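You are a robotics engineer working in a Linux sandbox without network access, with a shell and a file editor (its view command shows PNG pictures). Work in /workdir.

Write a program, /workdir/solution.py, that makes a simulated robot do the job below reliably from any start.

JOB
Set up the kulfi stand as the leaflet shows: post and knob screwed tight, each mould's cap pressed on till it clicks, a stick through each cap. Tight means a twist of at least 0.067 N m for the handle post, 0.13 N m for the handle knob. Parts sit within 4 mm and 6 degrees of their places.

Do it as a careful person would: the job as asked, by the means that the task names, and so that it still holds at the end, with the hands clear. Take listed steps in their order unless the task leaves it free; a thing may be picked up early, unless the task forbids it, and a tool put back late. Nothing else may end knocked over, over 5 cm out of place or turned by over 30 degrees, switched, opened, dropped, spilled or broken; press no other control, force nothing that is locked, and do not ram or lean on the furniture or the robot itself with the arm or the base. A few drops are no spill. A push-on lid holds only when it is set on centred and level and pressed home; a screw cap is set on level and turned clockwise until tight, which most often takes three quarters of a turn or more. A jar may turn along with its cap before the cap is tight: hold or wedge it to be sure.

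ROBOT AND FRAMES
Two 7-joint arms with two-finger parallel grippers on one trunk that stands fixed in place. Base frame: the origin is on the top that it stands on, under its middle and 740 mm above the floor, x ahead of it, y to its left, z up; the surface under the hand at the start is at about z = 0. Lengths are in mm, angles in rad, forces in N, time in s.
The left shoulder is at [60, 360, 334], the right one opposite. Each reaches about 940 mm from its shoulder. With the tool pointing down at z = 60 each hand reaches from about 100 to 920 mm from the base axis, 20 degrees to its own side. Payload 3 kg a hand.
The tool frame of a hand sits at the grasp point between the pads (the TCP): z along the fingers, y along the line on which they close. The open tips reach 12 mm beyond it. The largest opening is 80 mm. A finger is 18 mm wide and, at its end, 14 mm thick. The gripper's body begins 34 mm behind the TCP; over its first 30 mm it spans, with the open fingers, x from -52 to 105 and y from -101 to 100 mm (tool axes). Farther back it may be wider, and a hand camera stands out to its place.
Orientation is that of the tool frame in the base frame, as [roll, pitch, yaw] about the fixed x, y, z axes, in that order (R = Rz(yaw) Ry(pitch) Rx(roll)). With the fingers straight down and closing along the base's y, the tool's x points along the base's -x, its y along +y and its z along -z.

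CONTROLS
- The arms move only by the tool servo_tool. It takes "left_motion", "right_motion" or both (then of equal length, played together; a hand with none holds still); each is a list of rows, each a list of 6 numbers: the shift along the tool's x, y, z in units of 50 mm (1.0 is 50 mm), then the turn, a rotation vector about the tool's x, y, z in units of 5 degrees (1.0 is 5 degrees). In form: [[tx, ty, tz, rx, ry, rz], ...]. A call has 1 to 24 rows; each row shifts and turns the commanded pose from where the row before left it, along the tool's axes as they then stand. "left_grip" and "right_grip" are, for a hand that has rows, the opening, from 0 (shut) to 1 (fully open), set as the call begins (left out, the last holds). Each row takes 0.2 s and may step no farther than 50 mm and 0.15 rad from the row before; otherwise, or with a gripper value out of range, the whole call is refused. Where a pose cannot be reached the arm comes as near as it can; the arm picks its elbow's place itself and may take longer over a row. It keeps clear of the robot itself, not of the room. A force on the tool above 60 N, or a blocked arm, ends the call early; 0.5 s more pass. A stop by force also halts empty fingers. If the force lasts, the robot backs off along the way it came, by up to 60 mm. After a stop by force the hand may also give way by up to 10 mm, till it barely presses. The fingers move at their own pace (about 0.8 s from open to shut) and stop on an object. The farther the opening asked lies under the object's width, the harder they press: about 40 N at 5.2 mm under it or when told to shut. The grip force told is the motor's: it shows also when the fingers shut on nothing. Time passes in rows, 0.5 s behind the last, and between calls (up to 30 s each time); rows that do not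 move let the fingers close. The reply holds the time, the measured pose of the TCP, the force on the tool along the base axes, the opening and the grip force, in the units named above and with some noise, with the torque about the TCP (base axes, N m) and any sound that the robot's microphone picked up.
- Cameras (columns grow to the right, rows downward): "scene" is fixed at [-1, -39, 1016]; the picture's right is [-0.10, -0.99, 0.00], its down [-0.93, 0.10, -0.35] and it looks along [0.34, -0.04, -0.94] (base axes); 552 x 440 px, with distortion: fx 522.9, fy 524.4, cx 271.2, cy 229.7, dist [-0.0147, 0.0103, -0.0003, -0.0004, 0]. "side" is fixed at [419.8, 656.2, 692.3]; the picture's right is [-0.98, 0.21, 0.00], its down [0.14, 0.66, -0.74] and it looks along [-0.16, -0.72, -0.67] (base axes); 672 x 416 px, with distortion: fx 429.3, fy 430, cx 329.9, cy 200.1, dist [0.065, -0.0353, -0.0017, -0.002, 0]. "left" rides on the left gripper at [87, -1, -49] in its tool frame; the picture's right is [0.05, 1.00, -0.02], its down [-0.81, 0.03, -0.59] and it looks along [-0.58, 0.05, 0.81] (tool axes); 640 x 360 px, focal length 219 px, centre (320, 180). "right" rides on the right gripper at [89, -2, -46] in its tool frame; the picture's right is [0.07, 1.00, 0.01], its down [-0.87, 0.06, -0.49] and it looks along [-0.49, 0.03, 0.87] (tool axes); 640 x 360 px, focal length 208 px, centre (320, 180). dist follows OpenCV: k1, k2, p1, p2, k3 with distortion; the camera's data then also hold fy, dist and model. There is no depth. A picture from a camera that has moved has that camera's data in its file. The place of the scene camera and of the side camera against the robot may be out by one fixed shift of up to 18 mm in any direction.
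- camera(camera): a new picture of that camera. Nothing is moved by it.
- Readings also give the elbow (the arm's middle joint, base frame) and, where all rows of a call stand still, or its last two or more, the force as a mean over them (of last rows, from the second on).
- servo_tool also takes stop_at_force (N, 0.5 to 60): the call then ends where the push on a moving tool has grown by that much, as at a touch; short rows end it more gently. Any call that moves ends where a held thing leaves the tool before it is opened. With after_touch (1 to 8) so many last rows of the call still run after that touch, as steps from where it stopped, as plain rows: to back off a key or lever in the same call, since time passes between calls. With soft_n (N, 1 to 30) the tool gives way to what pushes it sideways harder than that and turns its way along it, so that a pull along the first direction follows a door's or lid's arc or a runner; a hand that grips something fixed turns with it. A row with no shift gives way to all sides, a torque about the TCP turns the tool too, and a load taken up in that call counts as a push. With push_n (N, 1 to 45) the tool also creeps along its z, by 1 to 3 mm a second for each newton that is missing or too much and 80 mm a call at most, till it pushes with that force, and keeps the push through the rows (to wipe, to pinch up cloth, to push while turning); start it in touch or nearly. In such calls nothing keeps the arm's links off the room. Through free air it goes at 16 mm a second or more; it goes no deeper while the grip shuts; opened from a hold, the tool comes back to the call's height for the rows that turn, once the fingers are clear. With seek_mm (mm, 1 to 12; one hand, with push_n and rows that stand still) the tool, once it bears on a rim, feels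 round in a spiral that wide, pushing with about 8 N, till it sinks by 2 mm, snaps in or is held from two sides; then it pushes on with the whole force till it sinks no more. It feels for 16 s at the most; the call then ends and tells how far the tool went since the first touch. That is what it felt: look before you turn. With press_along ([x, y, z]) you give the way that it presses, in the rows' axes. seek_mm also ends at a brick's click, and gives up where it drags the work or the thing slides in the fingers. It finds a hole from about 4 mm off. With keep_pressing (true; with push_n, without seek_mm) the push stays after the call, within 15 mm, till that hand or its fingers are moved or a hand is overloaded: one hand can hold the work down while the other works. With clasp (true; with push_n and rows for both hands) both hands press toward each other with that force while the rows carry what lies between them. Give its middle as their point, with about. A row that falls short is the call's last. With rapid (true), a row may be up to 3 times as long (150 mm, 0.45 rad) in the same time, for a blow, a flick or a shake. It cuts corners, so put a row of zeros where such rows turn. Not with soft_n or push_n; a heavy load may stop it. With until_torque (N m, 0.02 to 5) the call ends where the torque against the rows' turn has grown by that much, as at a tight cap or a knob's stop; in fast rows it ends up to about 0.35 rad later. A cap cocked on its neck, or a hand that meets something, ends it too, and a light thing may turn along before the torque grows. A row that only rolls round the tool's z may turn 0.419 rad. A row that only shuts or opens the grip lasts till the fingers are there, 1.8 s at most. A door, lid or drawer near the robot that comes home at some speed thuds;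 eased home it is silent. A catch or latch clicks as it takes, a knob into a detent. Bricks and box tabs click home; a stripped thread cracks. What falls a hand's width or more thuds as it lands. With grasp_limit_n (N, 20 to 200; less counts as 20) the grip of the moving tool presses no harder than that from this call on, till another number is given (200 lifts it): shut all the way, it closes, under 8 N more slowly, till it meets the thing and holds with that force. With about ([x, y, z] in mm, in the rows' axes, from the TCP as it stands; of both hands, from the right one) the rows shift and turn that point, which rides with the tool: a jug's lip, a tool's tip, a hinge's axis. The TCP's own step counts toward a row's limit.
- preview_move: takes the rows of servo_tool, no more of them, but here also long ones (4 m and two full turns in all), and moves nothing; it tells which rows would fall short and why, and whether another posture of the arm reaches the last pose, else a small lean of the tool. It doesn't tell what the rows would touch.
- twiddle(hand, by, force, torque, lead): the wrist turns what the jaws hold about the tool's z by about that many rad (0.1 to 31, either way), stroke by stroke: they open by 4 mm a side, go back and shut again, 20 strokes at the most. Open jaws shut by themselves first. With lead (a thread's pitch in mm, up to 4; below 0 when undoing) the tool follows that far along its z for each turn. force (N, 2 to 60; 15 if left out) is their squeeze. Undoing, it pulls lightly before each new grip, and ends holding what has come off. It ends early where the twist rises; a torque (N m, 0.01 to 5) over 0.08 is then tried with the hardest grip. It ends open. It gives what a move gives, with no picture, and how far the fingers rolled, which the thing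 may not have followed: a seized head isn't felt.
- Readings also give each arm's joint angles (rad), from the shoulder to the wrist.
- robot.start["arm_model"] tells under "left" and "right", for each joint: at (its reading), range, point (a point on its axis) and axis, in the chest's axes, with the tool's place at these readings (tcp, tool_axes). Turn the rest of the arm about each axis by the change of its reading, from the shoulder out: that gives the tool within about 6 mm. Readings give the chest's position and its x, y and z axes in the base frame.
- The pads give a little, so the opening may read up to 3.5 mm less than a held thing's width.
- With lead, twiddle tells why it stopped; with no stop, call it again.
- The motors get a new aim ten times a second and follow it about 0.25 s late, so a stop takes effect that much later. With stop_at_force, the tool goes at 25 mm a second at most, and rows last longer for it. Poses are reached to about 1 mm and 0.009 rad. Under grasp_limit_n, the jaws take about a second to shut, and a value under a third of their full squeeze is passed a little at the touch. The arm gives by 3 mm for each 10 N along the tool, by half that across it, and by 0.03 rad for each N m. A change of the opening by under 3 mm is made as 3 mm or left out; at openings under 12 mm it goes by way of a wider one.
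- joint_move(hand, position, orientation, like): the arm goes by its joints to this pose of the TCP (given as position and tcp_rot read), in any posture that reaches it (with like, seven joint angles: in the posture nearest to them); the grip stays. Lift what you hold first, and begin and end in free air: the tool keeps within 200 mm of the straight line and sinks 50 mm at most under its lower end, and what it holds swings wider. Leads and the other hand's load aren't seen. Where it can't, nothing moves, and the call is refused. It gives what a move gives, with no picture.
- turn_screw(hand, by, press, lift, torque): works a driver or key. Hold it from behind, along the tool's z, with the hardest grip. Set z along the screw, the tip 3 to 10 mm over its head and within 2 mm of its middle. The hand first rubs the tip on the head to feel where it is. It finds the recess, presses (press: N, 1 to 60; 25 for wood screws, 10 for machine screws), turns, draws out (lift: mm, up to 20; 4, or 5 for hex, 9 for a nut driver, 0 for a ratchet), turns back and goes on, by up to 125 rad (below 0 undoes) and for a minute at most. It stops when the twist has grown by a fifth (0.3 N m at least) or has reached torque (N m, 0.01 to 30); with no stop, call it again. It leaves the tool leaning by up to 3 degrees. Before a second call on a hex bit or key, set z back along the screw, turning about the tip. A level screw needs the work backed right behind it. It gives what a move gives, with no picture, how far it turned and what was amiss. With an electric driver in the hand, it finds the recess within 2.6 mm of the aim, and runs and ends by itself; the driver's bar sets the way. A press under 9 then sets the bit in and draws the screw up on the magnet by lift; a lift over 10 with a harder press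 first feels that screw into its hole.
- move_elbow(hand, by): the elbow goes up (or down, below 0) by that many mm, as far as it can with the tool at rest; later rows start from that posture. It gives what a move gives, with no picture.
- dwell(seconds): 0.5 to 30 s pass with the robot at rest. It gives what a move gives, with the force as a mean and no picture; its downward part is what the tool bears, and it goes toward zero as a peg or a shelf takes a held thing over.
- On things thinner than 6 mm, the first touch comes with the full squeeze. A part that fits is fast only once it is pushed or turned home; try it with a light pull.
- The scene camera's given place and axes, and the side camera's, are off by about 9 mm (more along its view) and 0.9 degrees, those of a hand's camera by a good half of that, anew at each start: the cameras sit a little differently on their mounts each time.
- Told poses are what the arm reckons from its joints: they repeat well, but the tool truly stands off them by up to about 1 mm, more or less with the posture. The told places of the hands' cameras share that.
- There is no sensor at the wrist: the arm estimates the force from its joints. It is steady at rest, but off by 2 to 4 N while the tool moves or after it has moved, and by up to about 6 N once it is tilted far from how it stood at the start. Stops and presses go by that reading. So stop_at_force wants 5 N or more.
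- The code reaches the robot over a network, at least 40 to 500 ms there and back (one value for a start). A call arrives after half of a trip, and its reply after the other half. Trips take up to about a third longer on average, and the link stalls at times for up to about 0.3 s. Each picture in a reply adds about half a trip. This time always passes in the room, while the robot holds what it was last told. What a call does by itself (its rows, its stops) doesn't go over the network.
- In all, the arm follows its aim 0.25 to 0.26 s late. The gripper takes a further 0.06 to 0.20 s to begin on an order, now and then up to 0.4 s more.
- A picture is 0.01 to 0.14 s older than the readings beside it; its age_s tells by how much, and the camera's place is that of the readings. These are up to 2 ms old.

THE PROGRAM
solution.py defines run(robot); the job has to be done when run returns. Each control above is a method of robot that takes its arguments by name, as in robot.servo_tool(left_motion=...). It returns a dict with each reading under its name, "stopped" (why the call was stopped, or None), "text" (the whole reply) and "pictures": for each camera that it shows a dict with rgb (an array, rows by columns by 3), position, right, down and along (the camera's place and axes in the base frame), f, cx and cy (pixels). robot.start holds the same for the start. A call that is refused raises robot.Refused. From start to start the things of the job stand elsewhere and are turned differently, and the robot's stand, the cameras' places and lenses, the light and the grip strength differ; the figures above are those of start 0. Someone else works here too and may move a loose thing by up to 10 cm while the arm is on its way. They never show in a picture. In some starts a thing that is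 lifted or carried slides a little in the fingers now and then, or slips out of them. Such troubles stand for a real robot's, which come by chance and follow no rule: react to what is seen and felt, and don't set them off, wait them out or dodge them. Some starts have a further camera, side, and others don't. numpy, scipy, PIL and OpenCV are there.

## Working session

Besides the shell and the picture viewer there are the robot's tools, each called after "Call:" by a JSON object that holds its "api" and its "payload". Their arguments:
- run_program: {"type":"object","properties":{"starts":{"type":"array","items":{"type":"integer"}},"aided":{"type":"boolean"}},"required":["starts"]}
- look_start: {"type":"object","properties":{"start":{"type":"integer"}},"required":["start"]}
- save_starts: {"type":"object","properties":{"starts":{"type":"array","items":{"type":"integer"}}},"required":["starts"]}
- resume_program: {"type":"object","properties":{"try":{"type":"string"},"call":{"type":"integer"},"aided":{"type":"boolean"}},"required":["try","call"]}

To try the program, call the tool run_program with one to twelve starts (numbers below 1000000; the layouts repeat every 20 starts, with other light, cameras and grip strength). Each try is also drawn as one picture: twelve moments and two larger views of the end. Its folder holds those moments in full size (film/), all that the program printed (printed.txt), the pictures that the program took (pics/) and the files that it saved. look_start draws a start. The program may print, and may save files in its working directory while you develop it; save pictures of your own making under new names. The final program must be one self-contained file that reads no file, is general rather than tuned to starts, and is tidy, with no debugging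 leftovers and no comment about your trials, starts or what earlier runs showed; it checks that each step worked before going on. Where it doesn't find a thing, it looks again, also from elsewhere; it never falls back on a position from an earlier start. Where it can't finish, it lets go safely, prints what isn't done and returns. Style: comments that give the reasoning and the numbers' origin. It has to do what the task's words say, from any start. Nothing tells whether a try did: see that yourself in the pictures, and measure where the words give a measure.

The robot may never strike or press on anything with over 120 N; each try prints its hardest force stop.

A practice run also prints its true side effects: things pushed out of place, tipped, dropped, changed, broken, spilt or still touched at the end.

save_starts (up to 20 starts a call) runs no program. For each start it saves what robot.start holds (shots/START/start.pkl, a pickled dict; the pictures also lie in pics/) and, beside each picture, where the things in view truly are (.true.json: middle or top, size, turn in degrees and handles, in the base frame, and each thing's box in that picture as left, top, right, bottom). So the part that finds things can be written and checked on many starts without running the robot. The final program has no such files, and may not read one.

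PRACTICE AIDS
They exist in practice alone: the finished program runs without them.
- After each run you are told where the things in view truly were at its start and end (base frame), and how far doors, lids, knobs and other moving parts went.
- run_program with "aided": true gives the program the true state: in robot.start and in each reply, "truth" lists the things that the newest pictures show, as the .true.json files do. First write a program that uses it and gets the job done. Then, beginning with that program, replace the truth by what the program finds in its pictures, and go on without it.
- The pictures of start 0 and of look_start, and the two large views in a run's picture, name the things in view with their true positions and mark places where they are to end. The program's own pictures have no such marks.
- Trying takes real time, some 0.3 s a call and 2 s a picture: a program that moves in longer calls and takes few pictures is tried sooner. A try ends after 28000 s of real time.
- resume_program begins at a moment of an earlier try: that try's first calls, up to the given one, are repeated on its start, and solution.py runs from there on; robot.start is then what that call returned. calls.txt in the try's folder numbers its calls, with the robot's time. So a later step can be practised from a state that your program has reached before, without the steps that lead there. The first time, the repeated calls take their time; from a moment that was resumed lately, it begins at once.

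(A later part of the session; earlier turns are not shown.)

```bash
cd /workdir/dev; cat p3_job.py | head -420
```

```text
# ---- the job -------------------------------------------------------------------------------

# Heights at the kit's middle size. `grip`: of the TCP over the part's foot. `entry` and `home`:
# of its foot over the counter, where it can first touch the stand and where it belongs.
# `lean` is the one preferred; it takes the hand's body away from the knob.
Handling = namedtuple("Handling", "count grip entry home lean")
HANDLING = {POST: Handling(1, 66, 67, 56, 0.0), KNOB: Handling(1, 21, 142, 132, 0.0),
            MOULD: Handling(6, 82, 56, 8.5, 0.45), CAP: Handling(6, 13, 93.5, 85, 0.45),
            STICK: Handling(6, 120, 103, 12.3, 0.3)}
TIGHT = {POST: 0.067, KNOB: 0.13}   # N m, from the task
LOOSE_FIT = {POST: 5.5, KNOB: 3.0}  # how far they slip over their studs before the thread takes
BOARD = 8                           # thickness of the boards that most parts stand on
LEANS = (-0.45, -0.3, -0.15, 0.0, 0.1, 0.2, 0.3, 0.45, 0.6, 0.7, 0.8, 0.9, 1.0)
EYE, SIGHT = np.array([88, 0, -47]), 0.45  # a hand's camera, and the angle from the tool's z of its picture's upper middle
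TOUCH = 7                           # N; the force reading wanders by up to 4 N on the move
# Views (turn from the arm's bearing, lean, distance) so unlike that they show how a camera sits.
CALIBRATION_VIEWS = ((0, 0.6, 210), (1.3, 0.25, 210), (0, 0, 220), (-1.3, 0.35, 210), (-2.5, 0.25, 210), (-1, 0.45, 290))


class Job:
    def __init__(self, robot):
        self.robot, self.room = robot, Room()
        self.arms = self.left, self.right = Arm(robot, "left", self.room), Arm(robot, "right", self.room)
        self.scale = np.ones(1)
        self.stand = Part(STAND, np.zeros(3), self.scale)
        self.loose = []    # parts seen on the counter
        self.fitted = {}   # parts on the stand, by (kind, seat)
        self.plans = {}    # placings already worked out
        self.failures = [] # (arm, place) of attempts to take a part that have failed
        self.searched = {} # how many parts of a kind were missing after the last full search
        self.bumps = []    # columns where the fingers met something that the pictures didn't show

    @property
    def counter(self):
        return self.stand.position[2]

    def level(self, height):
        return self.counter + self.scale[0] * height

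    def free_seats(self, kind):
        return [seat for seat in range(HANDLING[kind].count) if (kind, seat) not in self.fitted]

    def travel_height(self, arm):
        """Fingertips or load pass 15 over the knob, which at 157 is the highest thing of the kit."""
        hanging = np.linalg.norm(arm.held.place[:3]) + 3 if arm.held else 0
        return self.level(157) + max(hanging, 18) + 15

    def obstacles(self, but=None):
        parts = [part for part in (self.stand, *self.loose, *self.fitted.values()) if part is not but]
        # The robot keeps its hand about 90 from the axis of an arm's base; a cloth lies in the corner.
        fixed = [[*arm.base[:2], 88, 400] for arm in self.arms] + [[*self.room.place(330, -460)[:2], 100, 60]]
        return [column for part in parts for column in part.columns()] + fixed + Room.MAST + self.bumps

    # ---- looking ---------------------------------------------------------------------------

    def use(self, arm):
        for other in self.arms:
            if other is not arm and not other.parked:
                self.park(other)

    def park(self, arm):
        """Takes the whole arm 460 from the stand; nearer, the robot keeps the other hand off it."""
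        poses = arm.eased(np.array([[*(arm.base + reach * unit(yaw))[:2], 300, yaw, 0.2] for reach in (300, 440, 580)
                                    for yaw in arm.side * np.arange(-0.6, 1.3, 0.2)]))
        poses = poses[arm.upright(poses)[1] > -2]
        away = np.min([span(arm.base + share * (poses[:, :3] - arm.base) - self.stand.position) + 150 * (1 - share)
                       for share in (0.33, 0.66, 1)], 0)
        self.reach_any(arm, poses[np.argsort(0.05 * span(poses - arm.pose) - np.minimum(away, 460))])
        arm.parked = True

    def reach_any(self, arm, poses):
        for pose, in spaced([(pose,) for pose in poses], 45):
            try:
                return arm.travel(pose, self.travel_height(arm), None if arm.held else 80)
            except NoWay:
                continue
        raise NoWay(f"the {arm.name} arm has no way there")

    def view(self, arm):
        """A picture in which the load, if there is one, is measured and then blanked out."""
        view, part = arm.view(), arm.held
        if part:
            if part.kind in (MOULD, CAP, STICK):
                # Between the pads it can slide along x and z and swing about y.
                fit([view], [part], [(part.place, [2, 0.5, 2, 0.005, 0.03, 0.005])], (10, 4, 2))
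            rims = [circle(part.kind.width / 2 + 1.5, height, 12)[0] for height in (-2, part.kind.height)]
            view.hide(part.at(np.concatenate(rims)))
        return view

    def look(self, arm, point, eye, earlier=(), turns=(-1.6, -0.8, 0, 0.8, 1.6), leans=(0, 0.3, 0.55)):
        """A picture with the point in its upper middle, clear of the fingers, from as near the
        wanted `eye` as the arm can go and not from where `earlier` ones were taken; or None."""
        eyes = grid(eye, 240, 30)
        poses = np.concatenate([np.c_[eyes, arm.bearing(eyes) + arm.side * turn, np.full(len(eyes), lean)]
                                for turn in turns for lean in leans])
        axes = tool_axes(poses)
        poses[:, :3] -= axes @ EYE
        poses[:, 2] = np.maximum(poses[:, 2], self.travel_height(arm))
        eyes = poses[:, :3] + axes @ EYE
        x, y, z = np.einsum("ni,nij->jn", point - eyes, axes)
        down, aside = np.arctan2(-x, z) - SIGHT, y / np.hypot(x, z)
        costs = span(eyes - eye) + 500 * down ** 2 + 100 * aside ** 2
        costs += 15 * np.abs(poses[:, 3] - arm.bearing(poses)) + 10 * np.abs(poses[:, 3] - arm.pose[3])
        for view in earlier:
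            costs += 3 * np.maximum(80 - span(eyes - view.eye), 0)
        order = np.argsort(costs)
        poses = poses[order[(np.abs(down[order]) < 0.35) & (np.abs(aside[order]) < 0.7)]]
        try:
            self.reach_any(arm, poses[arm.upright(poses)[1] > 3])
        except NoWay:
            return None
        return self.view(arm)

    def look_round(self, arm, point, eyes=((-80, 75), (-80, -75), (45, 0))):
        """The eyes lie ahead and left of the point. Sticks stand in a row from left to right,
        and would hide each other from an eye in line with it."""
        views = []
        for ahead, left in eyes:
            view = self.look(arm, point, point * [1, 1, 0] + self.room.axes @ [ahead, left, 290], views)
            views += [view] if view else []
        return views

    def find_stand(self):
        """The scene camera tells where to look, within about 30; a hand's camera has to agree."""
        start = self.robot.start["pictures"]
        yaw = counter_heading([View(start[name], np.zeros(6)) for name in ("scene", "left", "right")])
        feet = grid(np.array([300, 0, -5]), 300, 4)
        feet, picture = feet[np.abs(feet[:, 0] - 300) < 160], start["scene"]
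        for arm in (self.right, self.left) * 3:
            guess = find_empty_stand(View(picture, np.zeros(6)), feet, np.radians(range(0, 60, 10)), (0.95, 1, 1.05), 3)
            self.stand.place[:] = guess.place
            self.room.anchor(guess.position, yaw)
            self.use(arm)
            if self.sight_stand(arm):
                return self.room.anchor(self.stand.position * [1, 1, 0], yaw)
            self.park(arm)
            feet, picture = feet[span(feet - guess.position) > 60], self.robot.camera(camera="scene")["pictures"]["scene"]
        raise Trouble("the stand was not found")

    def sight_stand(self, arm):
        view = self.look(arm, self.stand.at(50 * UP), self.stand.at(280 * UP))
        for reach in (45, 130) if view else ():
            seen = find_empty_stand(view, grid(self.stand.position, reach, 3), np.radians(range(0, 60, 5)),
                                    np.linspace(0.9, 1.1, 6), 2.5)
            if seen.likeness > STAND.least:
                self.stand.place[:], self.scale[:] = seen.place, seen.scale
                return True
        return False

    def calibrate(self, arm):
        """A hand's camera sits some 5 mm and half a degree off its told place. Things that stand
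        still must stay put whichever way the hand is turned, and that gives the correction."""
        stand, mount_spread = self.stand, [6, 6, 6, 0.01, 0.01, 0.01]
        self.use(arm)
        arm.mount[:] = 0
        if not self.sight_stand(arm):
            raise Trouble("the stand was not found")
        hub, views, matches = stand.at(50 * UP), [], []
        for turn, lean, distance in CALIBRATION_VIEWS:
            back = -tool_axes(np.array([0, 0, 0, arm.bearing(hub) + arm.side * turn, lean - SIGHT]))[:, 2]
            view = self.look(arm, hub, hub + distance * back, turns=[turn], leans=[lean])
            if not view:
                continue
            views.append(view)
            seen = find_empty_stand(view, grid(stand.position, 28, 2), stand.place[5] + np.linspace(-0.04, 0.04, 3),
                                    self.scale + np.linspace(-0.04, 0.04, 5), 2)
            fit([view], [seen], [(seen.place, [3, 3, 10, 0, 0, 0.03])], (3, 2))
            matches.append(match(view, seen, 2)._replace(part=stand))
        free = [(arm.mount, mount_spread), (stand.place, [20, 20, 10, 0, 0, 0.1]), (self.scale, 0.05)]
        adjust(matches, [(array, array.copy(), spread) for array, spread in free], 2)
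        if len(views) < 4 or min(likeness([view], stand, stand.position[None], 2)[0] for view in views) < 0.8 * STAND.least:
            raise Trouble("the pictures of the stand don't agree")
        # Highlights wander on the stand; the plain edges of moulds and caps make it exact.
        side = self.room.place(0, arm.side * 240) + self.counter * UP
        more = views + self.look_round(arm, side, ((-90, 95), (-90, -95), (80, 0)))
        self.note(more, side, 480, (MOULD, CAP))
        marks = [part for part in self.loose if part.kind in (MOULD, CAP)]
        fit(more, marks if len(marks) > 3 else marks + [stand], [(arm.mount, mount_spread)]
            + [(part.place, [5, 5, 5, 0.05 * (part.kind is CAP), 0.05 * (part.kind is CAP), 0]) for part in marks], (3, 2, 2))
        fit(views, [stand], free[1:], (2, 2, 2))
        self.loose = []

    def wanted(self, kind):
        """How many parts of this kind should still be on the counter."""
        return len(self.free_seats(kind)) - sum(arm.held.kind is kind for arm in self.arms if arm.held)

    def ground(self, middle, reach, step):
        """Places where a part may stand. The leaflet shows printed parts, and the robot has round
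        things of its own, so these are left out."""
        feet = grid([*middle[:2], self.counter], reach, step, (0, BOARD))
        taken = [self.stand.columns()[0]] + [[*arm.base[:2], 85, 400] for arm in self.arms]
        return feet[(self.room.gap(feet) > 0) & (gap_to_columns(feet, taken) > 0)]

    def note(self, views, middle, reach, kinds=tuple(HANDLING)):
        """Renews what is known of the loose parts round this place."""
        for kind in kinds:
            parts = spot(views, kind, self.scale, self.ground(middle, reach, 2.5)) if self.wanted(kind) else []
            for old in (part for part in self.loose if part.kind is kind):
                same = [new for new in parts if span(new.position - old.position) < 12]
                if same and same[0].likeness > 0.85 * old.likeness:
                    continue
                # A poorer sighting doesn't replace a better one, and only a good look shows that it is gone.
                if in_sight(views, old) < 1.9 or still_there(views, old):
                    parts = [part for part in parts if part not in same] + [old]
            parts.sort(key=lambda part: -part.likeness)
            self.loose = [part for part in self.loose if part.kind is not kind] + parts[:self.wanted(kind)]

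    def survey(self, arm, middle):
        self.use(arm)
        views = self.look_round(arm, middle)
        if len(views) < 2:
            raise NoWay(f"the {arm.name} hand can't look there")
        self.note(views, middle, 230)
        return views

    def search(self, kind):
        """Looks over the counter, patch by patch, till all parts of this kind are plainly seen."""
        def missing():
            return self.wanted(kind) - sum(part.kind is kind and part.likeness > kind.least + 0.1 for part in self.loose)
        side = -1 if kind in (CAP, STICK) else 1
        for left in side * np.array([250, 420, 60, -250]):
            for ahead in (-40, -190, 110) if kind in TIGHT else (110, -40, -190):
                if missing() <= min(self.searched.get(kind, 0), max(self.wanted(kind) - 1, 0)):
                    return
                middle = self.room.place(ahead, left) + UP * kind.height / 2
                try:
                    self.survey(self.left if left > 0 else self.right, middle)
                except NoWay:
                    continue
        self.searched[kind] = missing()

    def marks(self):
        """What shows of the stand and of the parts on it."""
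        tops = [self.fitted.get((CAP, seat)) or self.fitted.get((MOULD, seat)) for seat in range(6)]
        tops = [part for part in tops if part]
        return tops if len(tops) > 2 else tops + [self.stand]

    def track_stand(self, views):
        """Finds the stand anew, and tells how far its seats have moved."""
        stand, before, place = self.stand, self.stand.at(SEATS), self.stand.place.copy()
        for reach, step, turns in ((4, 2, range(-30, 30, 2)), (130, 3.5, range(-44, 45, 4))):
            if views and align(views, stand, self.marks(), grid(place[:3], reach, step), place[5] + np.radians(turns)) > 1:
                fit(views, self.marks(), [(stand.place, [3, 3, 0, 0, 0, 0.05])], (4, 2, 2))
                return span(stand.at(SEATS) - before).max()
        stand.place[:] = place
        raise Trouble("the stand is not to be seen")

    def inspect(self, arm):
        views = self.look_round(arm, self.stand.at(70 * UP), ((-10, 55), (-10, -55)))
        self.track_stand(views)
        return views

    # ---- planning --------------------------------------------------------------------------

    def seat_foot(self, kind, seat):
        """Where the part's foot belongs, in the stand's axes: on the axis of what it goes onto."""
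        under = self.fitted.get(({CAP: MOULD, STICK: CAP}.get(kind), seat))
        middle = under.place if under else self.scale * SEATS[seat] * (kind is MOULD)
        return np.array([*middle[:2], self.scale[0] * HANDLING[kind].home])

    def stances(self, arm, point, lean, opening, columns, lift, sweep=0.0, step=7.5):
        """Poses at the point, of every yaw that the arm and the things around allow, and their costs."""
        turns = np.radians(np.arange(-210, 211, step))
        poses = np.array([[*point, arm.bearing(point) + turn, lean] for turn in turns])
        joints, slack = arm.upright(poses)
        good = slack > 0
        for moved in (shifted(poses, up=lift / 2), shifted(poses, up=lift), shifted(poses, turn=-sweep)):
            if good.any() and (moved != poses).any():
                good[good] = arm.upright(moved[good])[1] > 0
        poses, turns, joints = poses[good], turns[good], joints[good]
        gaps = clearance(poses, opening, columns)
        # Room for the hand counts most, up to 9 mm of it; then an easy wrist.
        costs = 0.5 * np.maximum(9 - gaps, 0) ** 2 + 0.5 * np.abs(turns - sweep / 2) + 3 * joints[:, 4] ** 2
        return poses[gaps > 0], costs[gaps > 0]

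    def can_reach(self, arm, pose, opening, columns):
        hover = arm.hover(pose, 30)
        way = np.r_[arm.way_to(hover, self.travel_height(arm)), line(hover, pose, 12)]
        return clearance(way, opening, columns).min() > 0 and arm.can_follow(way) and arm.robot_can_follow(way)

    def placings(self, arm, kind, lean):
        """(cost, seat, pose) for setting such a part on the stand, the cheapest first."""
        key = arm, kind, lean, len(self.loose), len(self.fitted), self.stand.place.tobytes()
        if key in self.plans:
            return self.plans[key]
        options, width = [], self.scale[0] * kind.width
        for seat in self.free_seats(kind):
            foot = self.stand.position + self.stand.axes @ self.seat_foot(kind, seat)
            poses, costs = self.stances(arm, foot + self.grip_height(kind, lean) * UP, lean, release_opening(width),
                                        self.obstacles(), self.level(165) - foot[2], 0.9 * (kind in TIGHT))
            options += [(cost, seat, pose) for cost, pose in zip(costs, poses)]
        self.plans[key] = sorted(options, key=lambda option: option[0])
        return self.plans[key]

    def choose_seat(self, arm, kind, options):
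        """Of the seats that are fairly easy to serve, the one nearest the arm's base comes first:
        it leaves the fewest stances, and its neighbours would take some of those away."""
        def urgency(option):
            return option[0] + 0.08 * span(option[2][:3] - arm.base)
        for _, seat, pose in spaced(sorted(options, key=urgency)):
            if self.can_reach(arm, pose, release_opening(self.scale[0] * kind.width), self.obstacles()):
                return seat, pose
        return None

    def highest_grip(self, kind, lean):
        """The fingertips have to reach 7 down the part's wall."""
        return self.scale[0] * kind.high - 7 + 12 * np.cos(lean) + 9 * abs(np.sin(lean))

    def grip_height(self, kind, lean):
        """At least so high that the fingertips stay 2 over the part's foot, and the rest of the hand 4."""
        x, z = hand_rods(0).T[:2]
        return max(self.scale[0] * HANDLING[kind].grip, np.max(z * np.cos(lean) - x * np.sin(lean) + np.where(z > -30, 2, 4)))

    def grasps(self, arm, part, columns, views=()):
        """(cost, placings, pose) for taking the part, the cheapest first; the placings keep its lean."""
        options = []
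        for lean in (lean for lean in LEANS if self.grip_height(part.kind, lean) < self.highest_grip(part.kind, lean)):
            point = part.position + self.grip_height(part.kind, lean) * part.axes[:, 2]
            # Low parts lie between tall ones, so their yaws are tried finely; tall ones stand in sockets.
            low = part.kind in (KNOB, CAP)
            poses, costs = self.stances(arm, point, lean, part.width + 12, columns, 0 if low else 28, step=2.5 if low else 7.5)
            if len(poses):
                placings = self.placings(arm, part.kind, lean)
                costs += 0.7 * placings[0][0] if placings else 45
                costs += 6 * abs(lean - HANDLING[part.kind].lean) + 80 * np.abs(tool_axes(poses)[:, :, 1] @ part.axes[:, 2])
                if low and views:
                    costs += 25 * darkness_beside(views, part, poses[:, 3])
                options += [(cost, placings, pose) for cost, pose in zip(costs, poses)]
        return sorted(options, key=lambda option: option[0])

    def choose_part(self, kind):
        """The arm and the part for it. The most awkward part goes first, while there are seats to
        choose from; one that has failed goes last."""
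        choices = []
        for part in (part for part in self.loose if part.kind is kind):
            failed = [arm for arm, place in self.failures if span(place - part.position) < 8]
            ways = []
            for arm in sorted(self.arms, key=lambda arm: span(part.position - arm.base) + 150 * arm.parked):
                if not ways or ways[0][0] > 20:
                    ways += [(cost + 12 * failed.count(arm) + 8 * len(ways), arm)
                             for cost, _, _ in self.grasps(arm, part, self.obstacles(but=part))[:1]]
            if ways:
                cost, arm = min(ways, key=lambda way: way[0])
                choices.append((100 * (len(failed) // 2) + 5 * arm.parked - cost, arm, part))
        if not choices:
            raise Trouble(f"no {kind.name} was found that a hand can get at")
        return min(choices, key=lambda choice: choice[0])[1:]

    def choose_grasp(self, arm, part, views):
        """The best pose to take the part, and whether its lean also suits a free seat."""
        columns = self.obstacles(but=part)
        for kind in SOCKETS if part.kind in (KNOB, CAP) else ():
            sockets = spot(views, kind, self.scale, grid([*part.position[:2], self.level(BOARD)], 140, 2.5))
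            columns += [socket.columns()[0] for socket in sockets if span(socket.position - part.position) > part.width / 2 + 3]
        fallback, unfit = None, set()
        for _, placings, pose in spaced(self.grasps(arm, part, columns, views)):
            if pose[4] not in unfit and self.can_reach(arm, pose, part.width + 12, columns):
                if self.choose_seat(arm, part.kind, placings):
                    return pose, True
                fallback = pose if fallback is None else fallback
                unfit.add(pose[4])
        if fallback is None:
            raise NoWay(f"the {arm.name} hand can't get at a {part.kind.name}")
        return fallback, False

    # ---- handling --------------------------------------------------------------------------

    def nearest(self, kind, point):
        parts = [part for part in self.loose if part.kind is kind and span(part.position - point) < 60]
        if not parts:
            raise Trouble(f"a {kind.name} is no longer where it was")
        return min(parts, key=lambda part: span(part.position - point))

    def take(self, kind):
        """Picks up a part of this kind, once the tall things that stand round it are known."""
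        self.search(STICK if kind in (CAP, STICK) else MOULD)
        self.search(kind)
        arm, part = self.choose_part(kind)
        self.failures.append((arm, part.position))
        views = self.survey(arm, part.at(UP * kind.height / 2))
        part = self.nearest(kind, part.position)
        pose, has_seat = self.choose_grasp(arm, part, views)
        if not has_seat:
            self.turn_stand(arm, kind)
            raise Trouble("no free seat was within reach")

        # A last look from just above it: someone may have moved it while the hand was on its way.
        expected, hover = part.position, arm.hover(pose, part.at(UP * kind.height)[2] - pose[2] + 22)
        arm.travel(hover, self.travel_height(arm), part.width + 12)
        view = arm.view()
        if not still_there([view], part):
            raise Trouble(f"a {kind.name} is no longer where it was")
        refine(views + [view], part)
        pose, hover = shifted([pose, hover], part.position - expected)
        arm.settle(hover)
        if arm.move(pose, 6, rest=1, stop_at_force=TOUCH) and \
                arm.pose[2] > min(pose[2] + 6, part.position[2] + self.highest_grip(kind, pose[4])):
            self.bumps += [[*(arm.position + side * arm.axes[:, 1] * (arm.opening / 2 + 7))[:2], 7, arm.pose[2] - 8]
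                           for side in (-1, 1)]
            raise Trouble(f"the hand met something beside a {kind.name}")
        arm.grip(0)
        if not holds(arm, part.width):
            raise Trouble(f"the grip missed a {kind.name}")
        self.loose.remove(part)
        arm.held, arm.source, self.bumps = part.held_by(arm), arm.pose, []
        # The flat pads centre the part between them and square it to their faces.
        arm.held.place[1] = 0
        arm.held.rest_axes = tool_axes(np.array([0, 0, 0, 0, upright_lean(arm.held)])).T
        arm.move(hover if kind in (KNOB, CAP) else shifted(arm.pose, up=28), 12)
        return arm

    def bring(self, arm):
        """Carries the load to just over a free seat; returns the seat and the pose that seats it."""
        part, kind = arm.held, arm.held.kind
        self.use(arm)
        arm.rise(self.travel_height(arm))
        choice = self.choose_seat(arm, kind, self.placings(arm, kind, upright_lean(part)))
        if not choice:
```

```bash
cd /workdir/dev; cat p3_job.py | tail -n +413; cat hooks.txt; cat hook.py; cat build
```

```text
    def bring(self, arm):
        """Carries the load to just over a free seat; returns the seat and the pose that seats it."""
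        part, kind = arm.held, arm.held.kind
        self.use(arm)
        arm.rise(self.travel_height(arm))
        choice = self.choose_seat(arm, kind, self.placings(arm, kind, upright_lean(part)))
        if not choice:
            self.turn_stand(arm, kind)
            raise Trouble("no free seat was within reach")
        seat, pose = choice

        def seated():
            home = np.array([0, 0, 0, pose[3], upright_lean(part)])
            foot = self.stand.position + self.stand.axes @ self.seat_foot(kind, seat)
            return shifted(home, foot - tool_axes(home) @ part.place[:3])

        def check():
            known = self.stand.place.copy()
            if self.track_stand([self.view(arm)]) > 3:
                self.inspect(arm)
                raise Trouble("the stand has been moved")
            if self.stand in self.marks():
                # One slanting picture of the bare, shiny stand is worth less than two from above.
                self.stand.place[:] = known

        high = shifted(seated(), up=self.level(163) - self.level(HANDLING[kind].home))
        arm.travel(high, self.travel_height(arm))
        arm.straighten()
        check()
        over = self.scale[0] * (HANDLING[kind].entry - HANDLING[kind].home)
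        arm.move(shifted(seated(), up=over + 14), 25, rest=1)
        check()
        arm.settle(shifted(seated(), up=over + 8))
        return seat, seated()

    def lower(self, arm, home, beyond=4.0):
        """Goes down till something bears, the last 6 mm slowly; tells how far over `home` that was."""
        slow = shifted(home, up=6)
        way = line(slow, shifted(home, up=-beyond), 2)
        arm.play(np.r_[line(arm.aim, slow, 5), way] if arm.aim[2] > slow[2] else way, stop_at_force=TOUCH)
        return arm.pose[2] - home[2]

    def let_go(self, arm):
        """Opens only a little, for the neighbours stand close, and draws straight up."""
        arm.grip(release_opening(arm.opening))
        arm.held = None
        arm.move(shifted(arm.pose, up=45), 15)

    def start_thread(self, arm, home):
        """Slips post or knob over its stud and gives it a first turn, so that it stays there."""
        kind = arm.held.kind
        stud_top = self.scale[0] * (HANDLING[kind].entry - HANDLING[kind].home)
        slipped = shifted(home, up=stud_top - self.scale[0] * LOOSE_FIT[kind])
        enough, heights = 0.6 * LOOSE_FIT[kind], []
        sideways = tool_axes(home)[:, 1]
        for shift in [0, 5 * sideways, 0, *(2 * unit(np.arange(6) * np.pi / 3))]:
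            if heights:
                arm.move(shifted(arm.pose, up=10))
                arm.settle(shifted(slipped, shift, up=arm.pose[2] - slipped[2]))
            heights.append(self.lower(arm, shifted(slipped, shift), 8))
            # If it has slid in the fingers, a touch beside the hole tells where the stud's top is.
            if heights[-1] < (LOOSE_FIT[kind] if len(heights) < 3 else heights[1]) - enough:
                arm.move(shifted(arm.pose, up=-2, turn=-0.9), turn=0.08, pressing=True)
                arm.move(shifted(arm.aim, up=2))
                return self.let_go(arm)
        raise Trouble(f"the {kind.name} did not find its stud")

    def press_cap(self, arm, home):
        """The arm gives about 1 mm to 2 N, so each step past the touch adds some 8 N."""
        arm.heard = ""
        if self.lower(arm, home, 3) > 6:
            raise Trouble("a cap met the mould's rim")
        touch = arm.aim
        for depth in (5, 9, 13):
            arm.move(shifted(touch, up=-depth), 2, rest=2, pressing=True)
            if "snap" in arm.heard:
                break
        arm.move(shifted(touch, up=min(arm.pose[2] - touch[2], 0)), 4)
        self.let_go(arm)

    def push_cap(self, arm, home):
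        """For a cap too stiff for the pads' friction: the shut fingertips push on its boss."""
        boss = shifted(home, up=self.level(HANDLING[CAP].home + CAP.height) + self.grip_height(CAP, home[4]) - 2 - home[2])
        arm.settle(shifted(boss, up=20))
        arm.grip(0)
        self.lower(arm, boss)
        touch, rest = arm.aim, arm.push
        while "snap" not in arm.heard and arm.push - rest < 42 and touch[2] - arm.aim[2] < 26:
            arm.move(shifted(arm.aim, up=-3), 2, rest=2, pressing=True)
        arm.move(shifted(touch, up=30), 8)

    def add(self, kind):
        """Puts one more part of this kind on the stand, and sees that it sits where it belongs."""
        arm = next((arm for arm in self.arms if arm.held), None) or self.take(kind)
        seat, home = self.bring(arm)
        if kind in TIGHT:
            self.start_thread(arm, home)
        elif kind is CAP:
            self.press_cap(arm, home)
            if "snap" not in arm.heard:
                self.push_cap(arm, home)
            if "snap" not in arm.heard:
                print("A cap did not click.")
        else:
            if self.lower(arm, home, 8) > 6:
                raise Trouble(f"a {kind.name} did not go in")
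            self.let_go(arm)
        foot = self.seat_foot(kind, seat)
        part = self.fitted[kind, seat] = Part(STICK_END if kind is STICK else kind, foot, self.scale, self.stand)
        views = self.inspect(arm)
        if kind not in TIGHT:
            refine(views, part, 2)
            if part.likeness < part.kind.least or np.linalg.norm(part.place[:3] - foot) > 4:
                print(f"a {kind.name} does not sit in its place", part.likeness, part.place[:3] - foot)
        return part, foot

    # ---- screwing --------------------------------------------------------------------------

    def over_handle(self, kind):
        """Brings a free hand, open and upright, round post or knob. Returns the arm, the pose from
        which it can turn farthest clockwise, and how far that is."""
        for arm in sorted((arm for arm in self.arms if not arm.held), key=lambda arm: arm.parked):
            point = self.stand.at(UP * (HANDLING[kind].home + HANDLING[kind].grip + 2))
            yaws = self.stances(arm, point, 0.0, 50, self.obstacles(self.fitted[kind, 0]), 60)[0][:, 3]
            yaws = max(np.split(yaws, np.flatnonzero(np.diff(yaws) > 0.2) + 1), key=len)[1:-1]
            if len(yaws) < 12:
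                continue
            if arm.parked:
                self.use(arm)
                self.inspect(arm)
            pose = np.array([*self.stand.position[:2], point[2], yaws[-1], 0])
            arm.travel(shifted(pose, up=50), self.travel_height(arm), self.scale[0] * kind.width + 16)
            arm.settle(shifted(pose, up=45))
            if arm.move(pose, 6, rest=1, stop_at_force=TOUCH):
                raise Trouble(f"the fingers met the {kind.name}")
            for stroke in np.arange(min(yaws[-1] - yaws[0], 4.7), 0.6, -0.6):
                if arm.robot_can_follow(line(pose, shifted(pose, up=-8, turn=-stroke), turn=0.2)):
                    arm.settle(pose, pressing=False)
                    arm.aim, arm.aim_axes = pose, tool_axes(pose)
                    return arm, pose, stroke
            arm.move(shifted(pose, up=50))
        raise NoWay(f"no hand can turn the {kind.name}")

    def tighten(self, kind):
        """Screws the part down in strokes. Left alone the stand spins along at under 0.1 N m, so the
        hand also presses it on the counter: 8 mm of the arm's give are 15 N, which hold 0.4 N m.
        That it slips beyond this spares the thread."""
        arm, pose, stroke = self.over_handle(kind)
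        opening, depth, turned = self.scale[0] * kind.width + 12, 6, 0.0

        def turn(by, pace, readings, **stop):
            """One stroke. The twist read after letting go is the joint's own friction."""
            arm.grip(0, pressing=True)
            if not holds(arm, self.scale[0] * kind.width):
                raise Trouble(f"the {kind.name} is not on its stud")
            arm.move(shifted(pose, up=-depth), 4, pressing=True)
            stopped = arm.move(shifted(pose, up=-depth, turn=-by), turn=pace, pressing=True, **stop)
            twist, yaw = arm.mean_twist(readings), arm.aim[3]
            arm.move(shifted(arm.aim, up=pose[2] - arm.aim[2]), 8, pressing=True)
            arm.grip(opening, pressing=True)
            twist -= arm.mean_twist(readings)
            arm.move(np.array([*pose[:3], yaw, 0]), pressing=True)
            arm.move(pose, turn=0.38, pressing=True)
            return stopped, twist, pose[3] - yaw

        # Either thread takes about six turns at the most.
        while turned < 11 * 2 * np.pi:
            stopped, twist, by = turn(stroke, 0.2, 1, until_torque=0.3)
            turned += max(by, 2)
            if stopped or twist > 0.15:
                # The reading is good to about 0.04 N m; twice that is the margin.
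                if turn(0.3, 0.03, 4)[1] > TIGHT[kind] + 0.08:
                    arm.move(shifted(pose, up=50))
                    self.inspect(arm)
                    return
                depth = min(depth + 2, 14)
        raise Trouble(f"the {kind.name} does not get tight")

    def turn_stand(self, server, kind):
        """Turns the stand by its knob till a free seat is on the far side from that arm, where
        every lean suits it. Clockwise keeps the knob tight."""
        if kind in TIGHT:
            return
        seats = heading(self.stand.at(SEATS[self.free_seats(kind)]) - self.stand.position)
        angle = np.min((seats - server.bearing(self.stand.position) - 0.5) % (2 * np.pi)) + 0.5
        arm, pose, stroke = self.over_handle(KNOB)
        turned = shifted(pose, turn=-min(stroke, angle))
        arm.grip(0, pressing=True)
        arm.move(turned, turn=0.1, rest=1, pressing=True)
        self.stand.place[5] += turned[3] - pose[3]
        self.let_go(arm)
        self.inspect(arm)

    # ---- the whole -------------------------------------------------------------------------

    def recover(self):
        """Gets the working hand up into free air, with its load if it still has it."""
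        for arm in self.arms:
            if arm.parked:
                continue
            arm.relax()
            if arm.held and not holds(arm, arm.held.width):
                arm.held = None
            if not arm.held and arm.squeeze > 5:
                arm.grip(release_opening(arm.opening))
            arm.rise(self.travel_height(arm))

    def persist(self, step, *arguments, attempts=8):
        for left in reversed(range(attempts)):
            try:
                return step(*arguments)
            except (Trouble, self.robot.Refused) as trouble:
                self.recover()
                if not left:
                    raise
                print(f"Trying again: {trouble}")

    def assemble(self):
        self.find_stand()
        for arm in (self.right, self.left):
            self.persist(self.calibrate, arm, attempts=3)
        for kind in HANDLING:
            while self.free_seats(kind):
                self.persist(self.add, kind)
            if kind in TIGHT:
                self.persist(self.tighten, kind, attempts=3)

    def withdraw(self):
        for arm in self.arms:
            if not arm.parked:
                self.park(arm)


def release_opening(width):
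    """Under 12 mm the gripper opens by way of a wider opening."""
    return max(width + 6, 14)


def holds(arm, width):
    """The pads give, so the opening reads up to 3.5 under a thing's width."""
    return max(width - 5, 1.5) < arm.opening < width + 3


def still_there(views, part):
    return likeness(views, part, grid(part.position, 2, 1)).max() > 0.7 * part.kind.least


def upright_lean(held):
    """The lean at which the hand holds this load upright."""
    axis = held.holder.axes.T @ held.axes[:, 2]
    return np.arctan2(axis[0], -axis[2])


def spaced(options, apart=20, most=24):
    """The first options (..., pose) that aren't nearly the same as one before them."""
    kept = []
    for option in options:
        if all(np.abs((option[-1] - other[-1]) / [apart, apart, apart, 0.2, 0.05]).max() > 1 for other in kept):
            kept.append(option)
            if len(kept) == most:
                break
    return kept


def darkness_beside(views, part, yaws):
    """How much darker than the rest of its surroundings it is where the fingers would come down.
    What is in their way down there is dark: the edge of a board or base plate, an empty socket."""
    def ground(yaws):
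        patch = np.array([[x, y * (part.width / 2 + out)] for x in (-12, 0, 12) for y in (-1, 1) for out in (7, 15, 22)])
        points = part.position + patch[:, :1] * unit(yaws)[:, None] + patch[:, 1:] * unit(yaws + np.pi / 2)[:, None]
        colours = np.ma.masked_invalid([view.colour(view.pixels(points)) for view in views])
        return colours.mean(0).filled(colours.mean())
    pale = np.percentile(ground(np.arange(12) * np.pi / 12), 75, axis=(0, 1))
    return np.clip(2.5 * (0.85 - (ground(yaws) / pale).min(-1)), 0, 1).mean(1)


def run(robot):
    job = Job(robot)
    try:
        job.assemble()
    except Trouble as trouble:
        print("Not done:", trouble)
    job.withdraw()
_res = lambda s, r, *a: _short(r)
_wrap(Job, 'find_stand', 1, lambda s, r: f'{s.stand.place} {s.scale} {_err(s.stand)} room {np.degrees(heading(s.room.axes[:, 0])):.0f}')
_wrap(Job, 'calibrate', 1, lambda s, r, a: f'{a.mount * [1, 1, 1, 57, 57, 57]} {s.stand.place} {s.scale[0]:.3f} {_err(s.stand)}\n     {_loose(s)}')
_wrap(Job, 'add', 1, lambda s, r, k: f'{r[0].likeness:.2f} off {r[0].place[:3] - r[1]} {_err(r[0])}')
_wrap(Job, 'survey', 0, lambda s, r, *a: f'{len(r)} ' + _loose(s))
_wrap(Job, 'choose_part', 0, _res)
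_wrap(Job, 'take', 0, lambda s, r, *a: f'open {r.opening:.1f} w {r.held.width:.1f} held {r.held.place}')
_wrap(Job, 'nearest', 0, lambda s, r, *a: f'{r.place} {r.likeness:.2f} {_err(r)}')
_wrap(Job, 'choose_grasp', 0, _res)
_wrap(Job, 'bring', 0, lambda s, r, a: f'{_short(r)} held {a.held.place * [1, 1, 1, 57, 57, 57]}')
_wrap(Job, 'track_stand', 0, lambda s, r, a: f'{r:.2f} {s.stand.place[[0, 1, 2, 5]] * [1, 1, 1, 57.3]} {_err(s.stand)}')
for _n in ('lower', 'over_handle'): _wrap(Job, _n, 0, _res)
for _n in ('tighten', 'turn_stand', 'recover', 'push_cap', 'withdraw'): _wrap(Job, _n, 1)
_wrap(Arm, 'mean_twist', 0, lambda s, r, *a: f'{r:.3f} z {s.pose[2]:.1f} yaw {s.pose[3]:.2f} push {s.push:.1f}')
_play = Arm.play
def _checked_play(arm, poses, *a, **k):
    q = arm.joints[None]
    for p in poses: q = arm.solve(q, p[None])[0]
    r = _play(arm, poses, *a, **k)
    if not r and np.abs(q[0] - arm.joints).max() > 0.12: log('   joints off', arm.name, poses[-1], q[0], arm.joints)
    return r
Arm.play = _checked_play
_rcf = Arm.robot_can_follow
def _told_rcf(arm, poses):
    r = _rcf(arm, poses)
    if not r: log('   robot says no', arm.name, poses[-1], str(_S['rec'][-1][2] if isinstance(_S['rec'][-1][2], str) else _S['rec'][-1][2]['text']).split('short:')[-1].replace(', ', ',')[:150])
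    return r
Arm.robot_can_follow = _told_rcf


# ======== development hook ========
import pickle, time, traceback, functools
np.set_printoptions(precision=2, suppress=True, linewidth=220)
_LOG = open('log.txt', 'w'); _S = dict(clock=0, n=0, truth=[], rec=[], job=None, depth=0)
def log(*a): print(f"[{_S['n']} {_S['clock']:.0f}s]", *a, file=_LOG, flush=True)
class _Spy:
    def __init__(s, robot): s._r = robot; s.start = robot.start; s.Refused = robot.Refused; _S['rec'].append(('start', {}, robot.start))
    def __getattr__(s, name):
        f = getattr(s._r, name)
        def call(**k):
            try: d = f(**k)
            except s.Refused as e:
                _S['rec'].append((name, k, str(e))); log('REFUSED', name, e); raise
            _S['n'] += 1; _S['clock'] = d.get('clock', _S['clock'])
            if d.get('truth'): _S['truth'] = d['truth']
            e = dict(d)
            if e.get('pictures'): e['pictures'] = {c: dict(p, rgb=cv2.imencode('.png', p['rgb'], [cv2.IMWRITE_PNG_COMPRESSION, 1])[1] if _KEEP else None) for c, p in e['pictures'].items()}
            _S['rec'].append((name, k, e))
            if d.get('stopped'): log('   stopped:', str(d['stopped'])[:110])
            if d.get('heard'): log('   heard:', d['heard'])
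            return d
        return call
_KEEP = False
def _short(x):
    if isinstance(x, Arm): return x.name
    if isinstance(x, Kind): return x.name
    if isinstance(x, Part): return f'{x.kind.name}{x.position}'
    if isinstance(x, View): return 'V'
    if isinstance(x, (list, tuple)): return '(' + ','.join(_short(y) for y in x[:4]) + ')'
    if isinstance(x, float): return f'{x:.2f}'
    return str(x)
def _wrap(cls, name, before=False, after=None):
    f = getattr(cls, name)
    @functools.wraps(f)
    def g(self, *a, **k):
        if before: log('>', name, *map(_short, a))
        try: r = f(self, *a, **k)
        except Trouble as e:
            if not hasattr(e, 'told'):
                e.told = 1; log('!! TROUBLE', e, 'in', '/'.join(fr.name for fr in traceback.extract_tb(e.__traceback__) if fr.name != 'g'))
            raise
        if after: log('<', name, *map(_short, a), '=', after(self, r, *a))
        return r
    setattr(cls, name, g)
_NAMES = {'stand': 'kulfi stand', 'mould': 'kulfi mould', 'stick': 'kulfi stick', 'post': 'handle post', 'knob': 'handle knob', 'cap': 'kulfi mould cap'}
def _err(part):
    c = part.at(UP * (33.5 if part.kind is STAND else part.kind.height / 2))
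    T = [t for t in _S['truth'] if t['name'] == _NAMES[part.kind.name] and span(c - t['centre']) < 30]
    return '' if not T else 'err' + str((c - min(T, key=lambda t: span(c - t['centre']))['centre']).round(1))
def _loose(job):
    return ' | '.join(f'{k.name} ' + ' '.join(f'({p.position[0]:.0f},{p.position[1]:.0f},{p.position[2]:.0f}:{p.likeness:.2f})' for p in job.loose if p.kind is k) for k in HANDLING if any(p.kind is k for p in job.loose))
exec(_HOOKS)
_run = run
def run(robot):
    t = time.time()
    try: _run(_Spy(robot))
    except Exception: log(traceback.format_exc()); raise
    finally:
        log('END real', round(time.time() - t), 'cpu', round(time.process_time()), 'pics', sum(r[0] == 'camera' for r in _S['rec']))
        pickle.dump(_S['rec'], open('rec.pkl', 'wb'))
#!/bin/bash
# build [final]
cd /workdir/dev; cat p1_motion.py p2_vision.py p3_job.py > /tmp/w/lib.py
if [ "$1" = final ]; then cp /tmp/w/lib.py ../solution.py; else
{ cat /tmp/w/lib.py; echo; echo "_HOOKS = r'''"; cat hooks.txt; echo "'''"; cat hook.py; } > ../solution.py; fi
python3 -m py_compile ../solution.py && (python3 -m pyflakes /tmp/w/lib.py 2>/dev/null; wc -l /tmp/w/lib.py)
rm -rf ../__pycache__
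```

```bash
cd /workdir/dev; cat p2_vision.py
```

```text
# ---- seeing --------------------------------------------------------------------------------

# The kit at its middle size; all parts share one scale, which is measured on the stand.
# A part is seen by the outline of a cylinder (`radius`, from `low` to `high` over its foot).
# `tint` weighs red, green and blue so that this outline's inside is the brighter side, against
# the dark boards as well as the pale counter. `least` is the likeness that clutter stays under.
Kind = namedtuple("Kind", "name height width radius low high tint least")
STAND = Kind("stand", 56, 179, 89.5, 6.5, 6.5, None, 0.19)            # mirror-like: any edge counts
POST = Kind("post", 86, 16, 8, 75, 75, (-0.3, 0, 1), 0.45)            # the bright shoulder round its stud
KNOB = Kind("knob", 25, 31, 15.4, 12, 22, (-2, 0, 1.4), 0.42)         # the black head
MOULD = Kind("mould", 85, 42, 19.4, 85, 85, (-0.6, -0.3, -0.1), 0.4)  # the dark mouth in its bright rim
CAP = Kind("cap", 18, 48, 23.8, 0, 11.5, (-2, 2.2, 0), 0.42)          # the green skirt
STICK = Kind("stick", 130, 6, 3, 0, 130, (1.2, 1.8, -2.2), 0.36)      # pale wood
STICK_END = STICK._replace(low=92, tint=(2, 0, -1.8), least=0.25)     # what shows of it over a cap
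SOCKETS = [Kind("socket", 22, 2 * radius + 10, radius, 22, 22, (-1, -0.5, 0), 0.6)
           for radius in (14.5, 8.5, 3.7)]                            # dark holes of the boards' empty holders
SEATS = 61.3 * unit(np.arange(6) * np.pi / 3)                         # the stand's six rings


class Part:
    """A thing of the kit. `place` holds the middle of its foot and a small turn (a rotation vector),
    in the axes of its holder: the stand, a hand, or with none the robot's base."""

    def __init__(self, kind, foot, scale, holder=None):
        self.kind, self.scale, self.holder = kind, scale, holder
        self.place, self.rest_axes = np.array([*foot, 0, 0, 0], float), np.eye(3)
        self.likeness = 0.0

    @property
    def position(self):
        if self.holder is None:
            return self.place[:3].copy()
        return self.holder.position + self.holder.axes @ self.place[:3]

    @property
    def axes(self):
        own = Rotation.from_rotvec(self.place[3:]).as_matrix() @ self.rest_axes
        return own if self.holder is None else self.holder.axes @ own

    @property
    def width(self):
        return self.scale[0] * self.kind.width

    def at(self, local):
        return self.position + self.scale * local @ self.axes.T

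    def held_by(self, holder):
        part = Part(self.kind, (self.position - holder.position) @ holder.axes, self.scale, holder)
        part.rest_axes = holder.axes.T @ self.axes
        return part

    def columns(self):
        """Upright cylinders that cover the part; the thin one is a stud, boss or stick."""
        wide = self.at(UP * (self.kind.high if self.kind is CAP else self.kind.height))
        thin = self.at(UP * self.kind.height)
        return [[*wide[:2], self.width / 2, wide[2]], [*thin[:2], min(self.width / 2, 7), thin[2]]]


def circle(radius, height, count):
    outward = unit(np.arange(count) * 2 * np.pi / count)
    return radius * outward + height * UP, np.cross(UP, outward)


def outline(kind, eye, count):
    """Points and anticlockwise tangents of what is seen from `eye` (..., 3), in the part's axes."""
    if kind is STAND:
        # The base's rim, the hub, and for each seat its ring's two edges and its collar.
        circles = [circle(kind.radius, kind.high, 4 * count), circle(9, 55, count // 3)]
        circles += [(seat + points, tangents) for seat in SEATS for points, tangents in
                    (circle(radius, height, count // 3) for radius, height in ((21.1, 52.3), (17.9, 52.3), (15.9, 11.5)))]
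        return [np.concatenate(column) for column in zip(*circles)]
    # The wall shows within this angle of the eye's side; there the outline is the lower circle.
    facing = np.arccos(kind.radius / np.maximum(span(eye), kind.radius))[..., None]
    angle = wrap((np.arange(count) + 0.5) * 2 * np.pi / count) + 0 * facing
    height = np.where(np.abs(angle) < facing, kind.low, kind.high)
    upward = np.zeros(count)
    if kind in (STICK, STICK_END):
        # Most points go on its two sides, above the tube that it may stand in.
        ends = np.abs(np.sin((np.arange(count) + 0.5) * 2 * np.pi / count)) < 0.25
        upward = np.where(ends, 0, (-1) ** np.arange(count))
        angle = np.where(ends, angle, upward * facing)
        height = np.where(ends, height, kind.high - 0.72 * (kind.high - kind.low) * np.cumsum(~ends) / np.sum(~ends))
    outward = unit(heading(eye)[..., None] + angle)
    tangents = np.where(upward[:, None] == 0, np.cross(UP, outward), upward[:, None] * UP)
    return kind.radius * outward + height[..., None] * UP, tangents


class View:
    """A picture and its camera. `mount` corrects the camera's told place: a shift and a turn in
    its own axes, shared by all pictures of that camera."""

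    def __init__(self, picture, mount):
        self.mount, self.told_position = mount, np.array(picture["position"], float)
        self.told_axes = np.array([picture[key] for key in ("right", "down", "along")], float).T
        self.focal, self.centre = picture["f"], np.array([picture["cx"], picture["cy"]]) - 0.5
        # The offset keeps the grain of dark places from counting as contrast.
        self.colours = picture["rgb"].astype(np.float32) + 15

    @property
    def eye(self):
        return self.told_position + self.told_axes @ self.mount[:3]

    def pixels(self, points):
        local = (points - self.eye) @ (self.told_axes @ Rotation.from_rotvec(self.mount[3:]).as_matrix())
        return self.centre + self.focal * local[..., :2] / np.maximum(local[..., 2:], 1)

    def hide(self, corners):
        """Blanks out a convex thing that is in the way."""
        hull = cv2.convexHull(self.pixels(corners).clip(-5e3, 5e3).astype(np.int32))
        cv2.fillConvexPoly(self.colours, hull, (np.nan,) * 3)

    def colour(self, pixels):
        """Colours at these pixels; NaN where they are hidden or outside the picture."""
        flat = pixels.reshape(len(pixels), -1, 2).clip(-9, 5e3).astype(np.float32)
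        colours = cv2.remap(self.colours, flat, None, cv2.INTER_LINEAR, borderValue=(np.nan,) * 3)
        return colours.reshape(*pixels.shape[:-1], 3)

    def edge(self, points, tangents):
        """The outline's pixels and its outward normals in the picture."""
        pixels = self.pixels(points)
        along = self.pixels(points + tangents) - pixels
        return pixels, along[..., ::-1] * [-1, 1] / (span(along)[..., None] + 1e-9)


def contrast(kind, inside, outside):
    change = 2 * (inside - outside) / (inside + outside)
    return np.abs(change).sum(-1) if kind.tint is None else change @ np.float32(kind.tint)


def likeness(views, part, feet, slack=2.5, count=12):
    """How much each of many places looks like the part, from about 0 (nothing) to 1.

    Colours are compared `slack` mm to each side of the outline. A straight edge scores nothing,
    since its far side counts against it, and a printed picture doesn't keep its place when it is
    seen from elsewhere.
    """
    total, seen = np.zeros(len(feet)), np.zeros(len(feet))
    for view in views:
        middle = feet + part.scale * (part.kind.low + part.kind.high) / 2 * UP
        shown = np.flatnonzero((np.abs(view.pixels(middle) - view.centre) < view.centre + 20).all(1))
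        for some in np.array_split(shown, len(shown) // 4000 + 1) if len(shown) else []:
            points, tangents = outline(part.kind, (view.eye - feet[some]) @ part.axes / part.scale, count)
            pixels, normals = view.edge(feet[some, None] + part.at(points) - part.position, tangents @ part.axes.T)
            reach = np.maximum(1, slack * view.focal / np.linalg.norm(view.eye - middle[some], axis=1))
            step = normals * reach[:, None, None]
            votes = np.tanh(2.5 * contrast(part.kind, view.colour(pixels - step), view.colour(pixels + step)))
            if part.kind.tint is None:
                # Clutter changes along the outline as much as across it.
                step = step[..., ::-1] * [1, -1]
                votes -= np.tanh(2.5 * contrast(part.kind, view.colour(pixels - step), view.colour(pixels + step)))
            total[some] += np.nansum(votes, 1) / votes.shape[1]
            seen[some] += np.isfinite(votes).mean(1)
    return total / np.maximum(seen, 0.7 * min(len(views), 3))


Match = namedtuple("Match", "view part points normals offsets weights")


def match(view, part, reach):
    """Looks across the part's outline, `reach` pixels each way, for the edges of the picture."""
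    points, tangents = outline(part.kind, (view.eye - part.position) @ part.axes / part.scale, 48)
    pixels, normals = view.edge(part.at(points), tangents @ part.axes.T)
    steps = np.arange(-reach - 1.5, reach + 1.6, 0.5)
    across = pixels[:, None] + steps[:, None] * normals[:, None]
    profile = np.mean([view.colour(across + side * normals[:, None, ::-1] * [1, -1]) for side in (-1, 0, 1)], 0)
    # One mean for the whole profile, so that a blurred edge isn't drawn to its dark side.
    change = (profile[:, :-4] - profile[:, 4:]) / profile.mean(1, keepdims=True)
    strength = np.nan_to_num(contrast(part.kind, 1 + change / 2, 1 - change / 2))
    steps = steps[2:-2]
    peak = (strength * np.exp(-0.5 * (steps / reach) ** 2))[:, 1:-1]
    peak = 1 + np.argmax(peak * (strength[:, 1:-1] >= np.maximum(strength[:, :-2], strength[:, 2:])), 1)
    before, best, after = (strength[np.arange(len(peak)), peak + k] for k in (-1, 0, 1))
    good = (best > 0.1) & (best >= np.maximum(before, after))
    shift = steps[peak] + 0.25 * (after - before) / np.maximum(2 * best - before - after, 1e-6)
    offsets = (pixels * normals).sum(1) + shift
    return Match(view, part, points[good], normals[good], offsets[good], np.tanh(3 * best[good]))


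def misfit(found):
    """Pixels by which the edges lie outside the outline."""
    return found.offsets - (found.view.pixels(found.part.at(found.points)) * found.normals).sum(1)


def adjust(matches, free, tolerance=0.5):
    """Fits arrays in place to the edges. `free` lists (array, what it was thought to be, spread)."""
    prior = np.concatenate([before for _, before, _ in free])
    spread = np.concatenate([np.broadcast_to(each, len(array)) for array, _, each in free])
    loose = spread > 0

    def residuals(change):
        values = prior.copy()
        values[loose] += change * spread[loose]
        for array, _, _ in free:
            array[:], values = values[:len(array)], values[len(array):]
        errors = []
        for found in matches:
            error = misfit(found)
            if found.part.kind is not STAND and len(error):
                # Blur and glare swell an outline by up to half a pixel; that tells nothing of its distance.
                error = error - 0.5 * np.tanh(2 * error.mean()) * (1 - span(found.normals.mean(0))) ** 2
            errors.append(np.arcsinh(error / tolerance) * found.weights)
        # Neighbouring edge points err together, so each counts for less than a whole measurement.
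        return np.concatenate([change, 0.5 * np.concatenate(errors)])

    start = (np.concatenate([array for array, _, _ in free]) - prior)[loose] / spread[loose]
    residuals(least_squares(residuals, start, method="lm", xtol=1e-4, ftol=1e-4).x)


def fit(views, parts, free, reaches=(5, 3, 2)):
    """Draws the parts' outlines onto the edges, by changing the (array, spread) pairs in `free`."""
    free = [(array, array.copy(), spread) for array, spread in free]
    for reach in reaches:
        matches = [match(view, part, reach) for view in views for part in parts]
        adjust([found for found in matches if len(found.points) > 12] or matches, free)


def in_sight(views, part):
    """In how many of the pictures the part's outline would show; a half-hidden one counts half."""
    points = part.at(outline(part.kind, UP, 24)[0])
    return sum(np.isfinite(view.colour(view.pixels(points))).mean() for view in views)


def grid(middle, reach, step, heights=(0,)):
    steps = np.arange(-(reach // step), reach // step + 1) * step
    points = np.stack(np.meshgrid(steps, steps, heights), -1).reshape(-1, 3)
    return middle + points[span(points) <= reach]


def align(views, stand, marks, feet, yaws, slack=2.5):
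    """Puts the stand where its marks look best, of all these places and turns. Over 1 is convincing."""
    scores = []
    for yaw in yaws:
        stand.place[5] = yaw
        scores.append(np.mean([likeness(views, mark, feet + mark.position - stand.position, slack) / mark.kind.least
                               for mark in marks], 0))
    yaw, foot = np.unravel_index(np.argmax(scores), np.shape(scores))
    stand.place[:3], stand.place[5] = feet[foot], yaws[yaw]
    return np.max(scores)


def find_empty_stand(view, feet, yaws, scales, slack):
    stands = [Part(STAND, feet[0], np.array([scale], float)) for scale in scales]
    for stand in stands:
        stand.likeness = align([view], stand, [stand], feet, yaws, slack) * STAND.least
    return max(stands, key=lambda stand: stand.likeness)


def spot(views, kind, scale, feet):
    """Parts of this kind, at those of the places that look like one."""
    scores = likeness(views, Part(kind, feet[0], scale), feet)
    found = []
    while len(found) < 9 and scores.max() > 0.7 * kind.least:
        part = Part(kind, feet[scores.argmax()], scale)
        scores[span(feet - part.position) < max(14, 0.8 * kind.width)] = -1
        refine(views, part)
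        found.append(part)
    return [part for part in found if part.likeness > kind.least]


def refine(views, part, spread=3.0):
    # Only a cap is flat enough to rest aslant, on the edge of a board.
    tilt = 0.08 if part.kind is CAP and part.holder is None else 0
    fit(views, [part], [(part.place, [spread] * 3 + [tilt, tilt, 0])], (4, 2))
    part.likeness = likeness(views, part, part.position[None], 1.5, 24)[0]


def counter_heading(views):
    """The way that most level edges run (walls, leaflet, boards), within 45 degrees of straight ahead."""
    yaws, votes = np.radians(np.arange(-45, 45)), 0
    for view in views:
        grey = np.sqrt(np.nan_to_num(view.colours).mean(2))
        grey = cv2.normalize(grey, None, 0, 255, cv2.NORM_MINMAX, cv2.CV_8U)
        ends = cv2.createLineSegmentDetector().detect(grey)[0].reshape(-1, 2, 2)
        rays = np.dstack([(ends - view.centre) / view.focal, np.ones((len(ends), 2))]) @ view.told_axes.T
        level = rays / -rays[..., 2:]
        off = wrap(heading(level[:, 1] - level[:, 0]) - yaws[:, None], np.pi / 2)
        votes += np.exp(-(off / 0.04) ** 2) @ span(ends[:, 1] - ends[:, 0]) ** 1.5
    return yaws[np.argmax(votes)]
```

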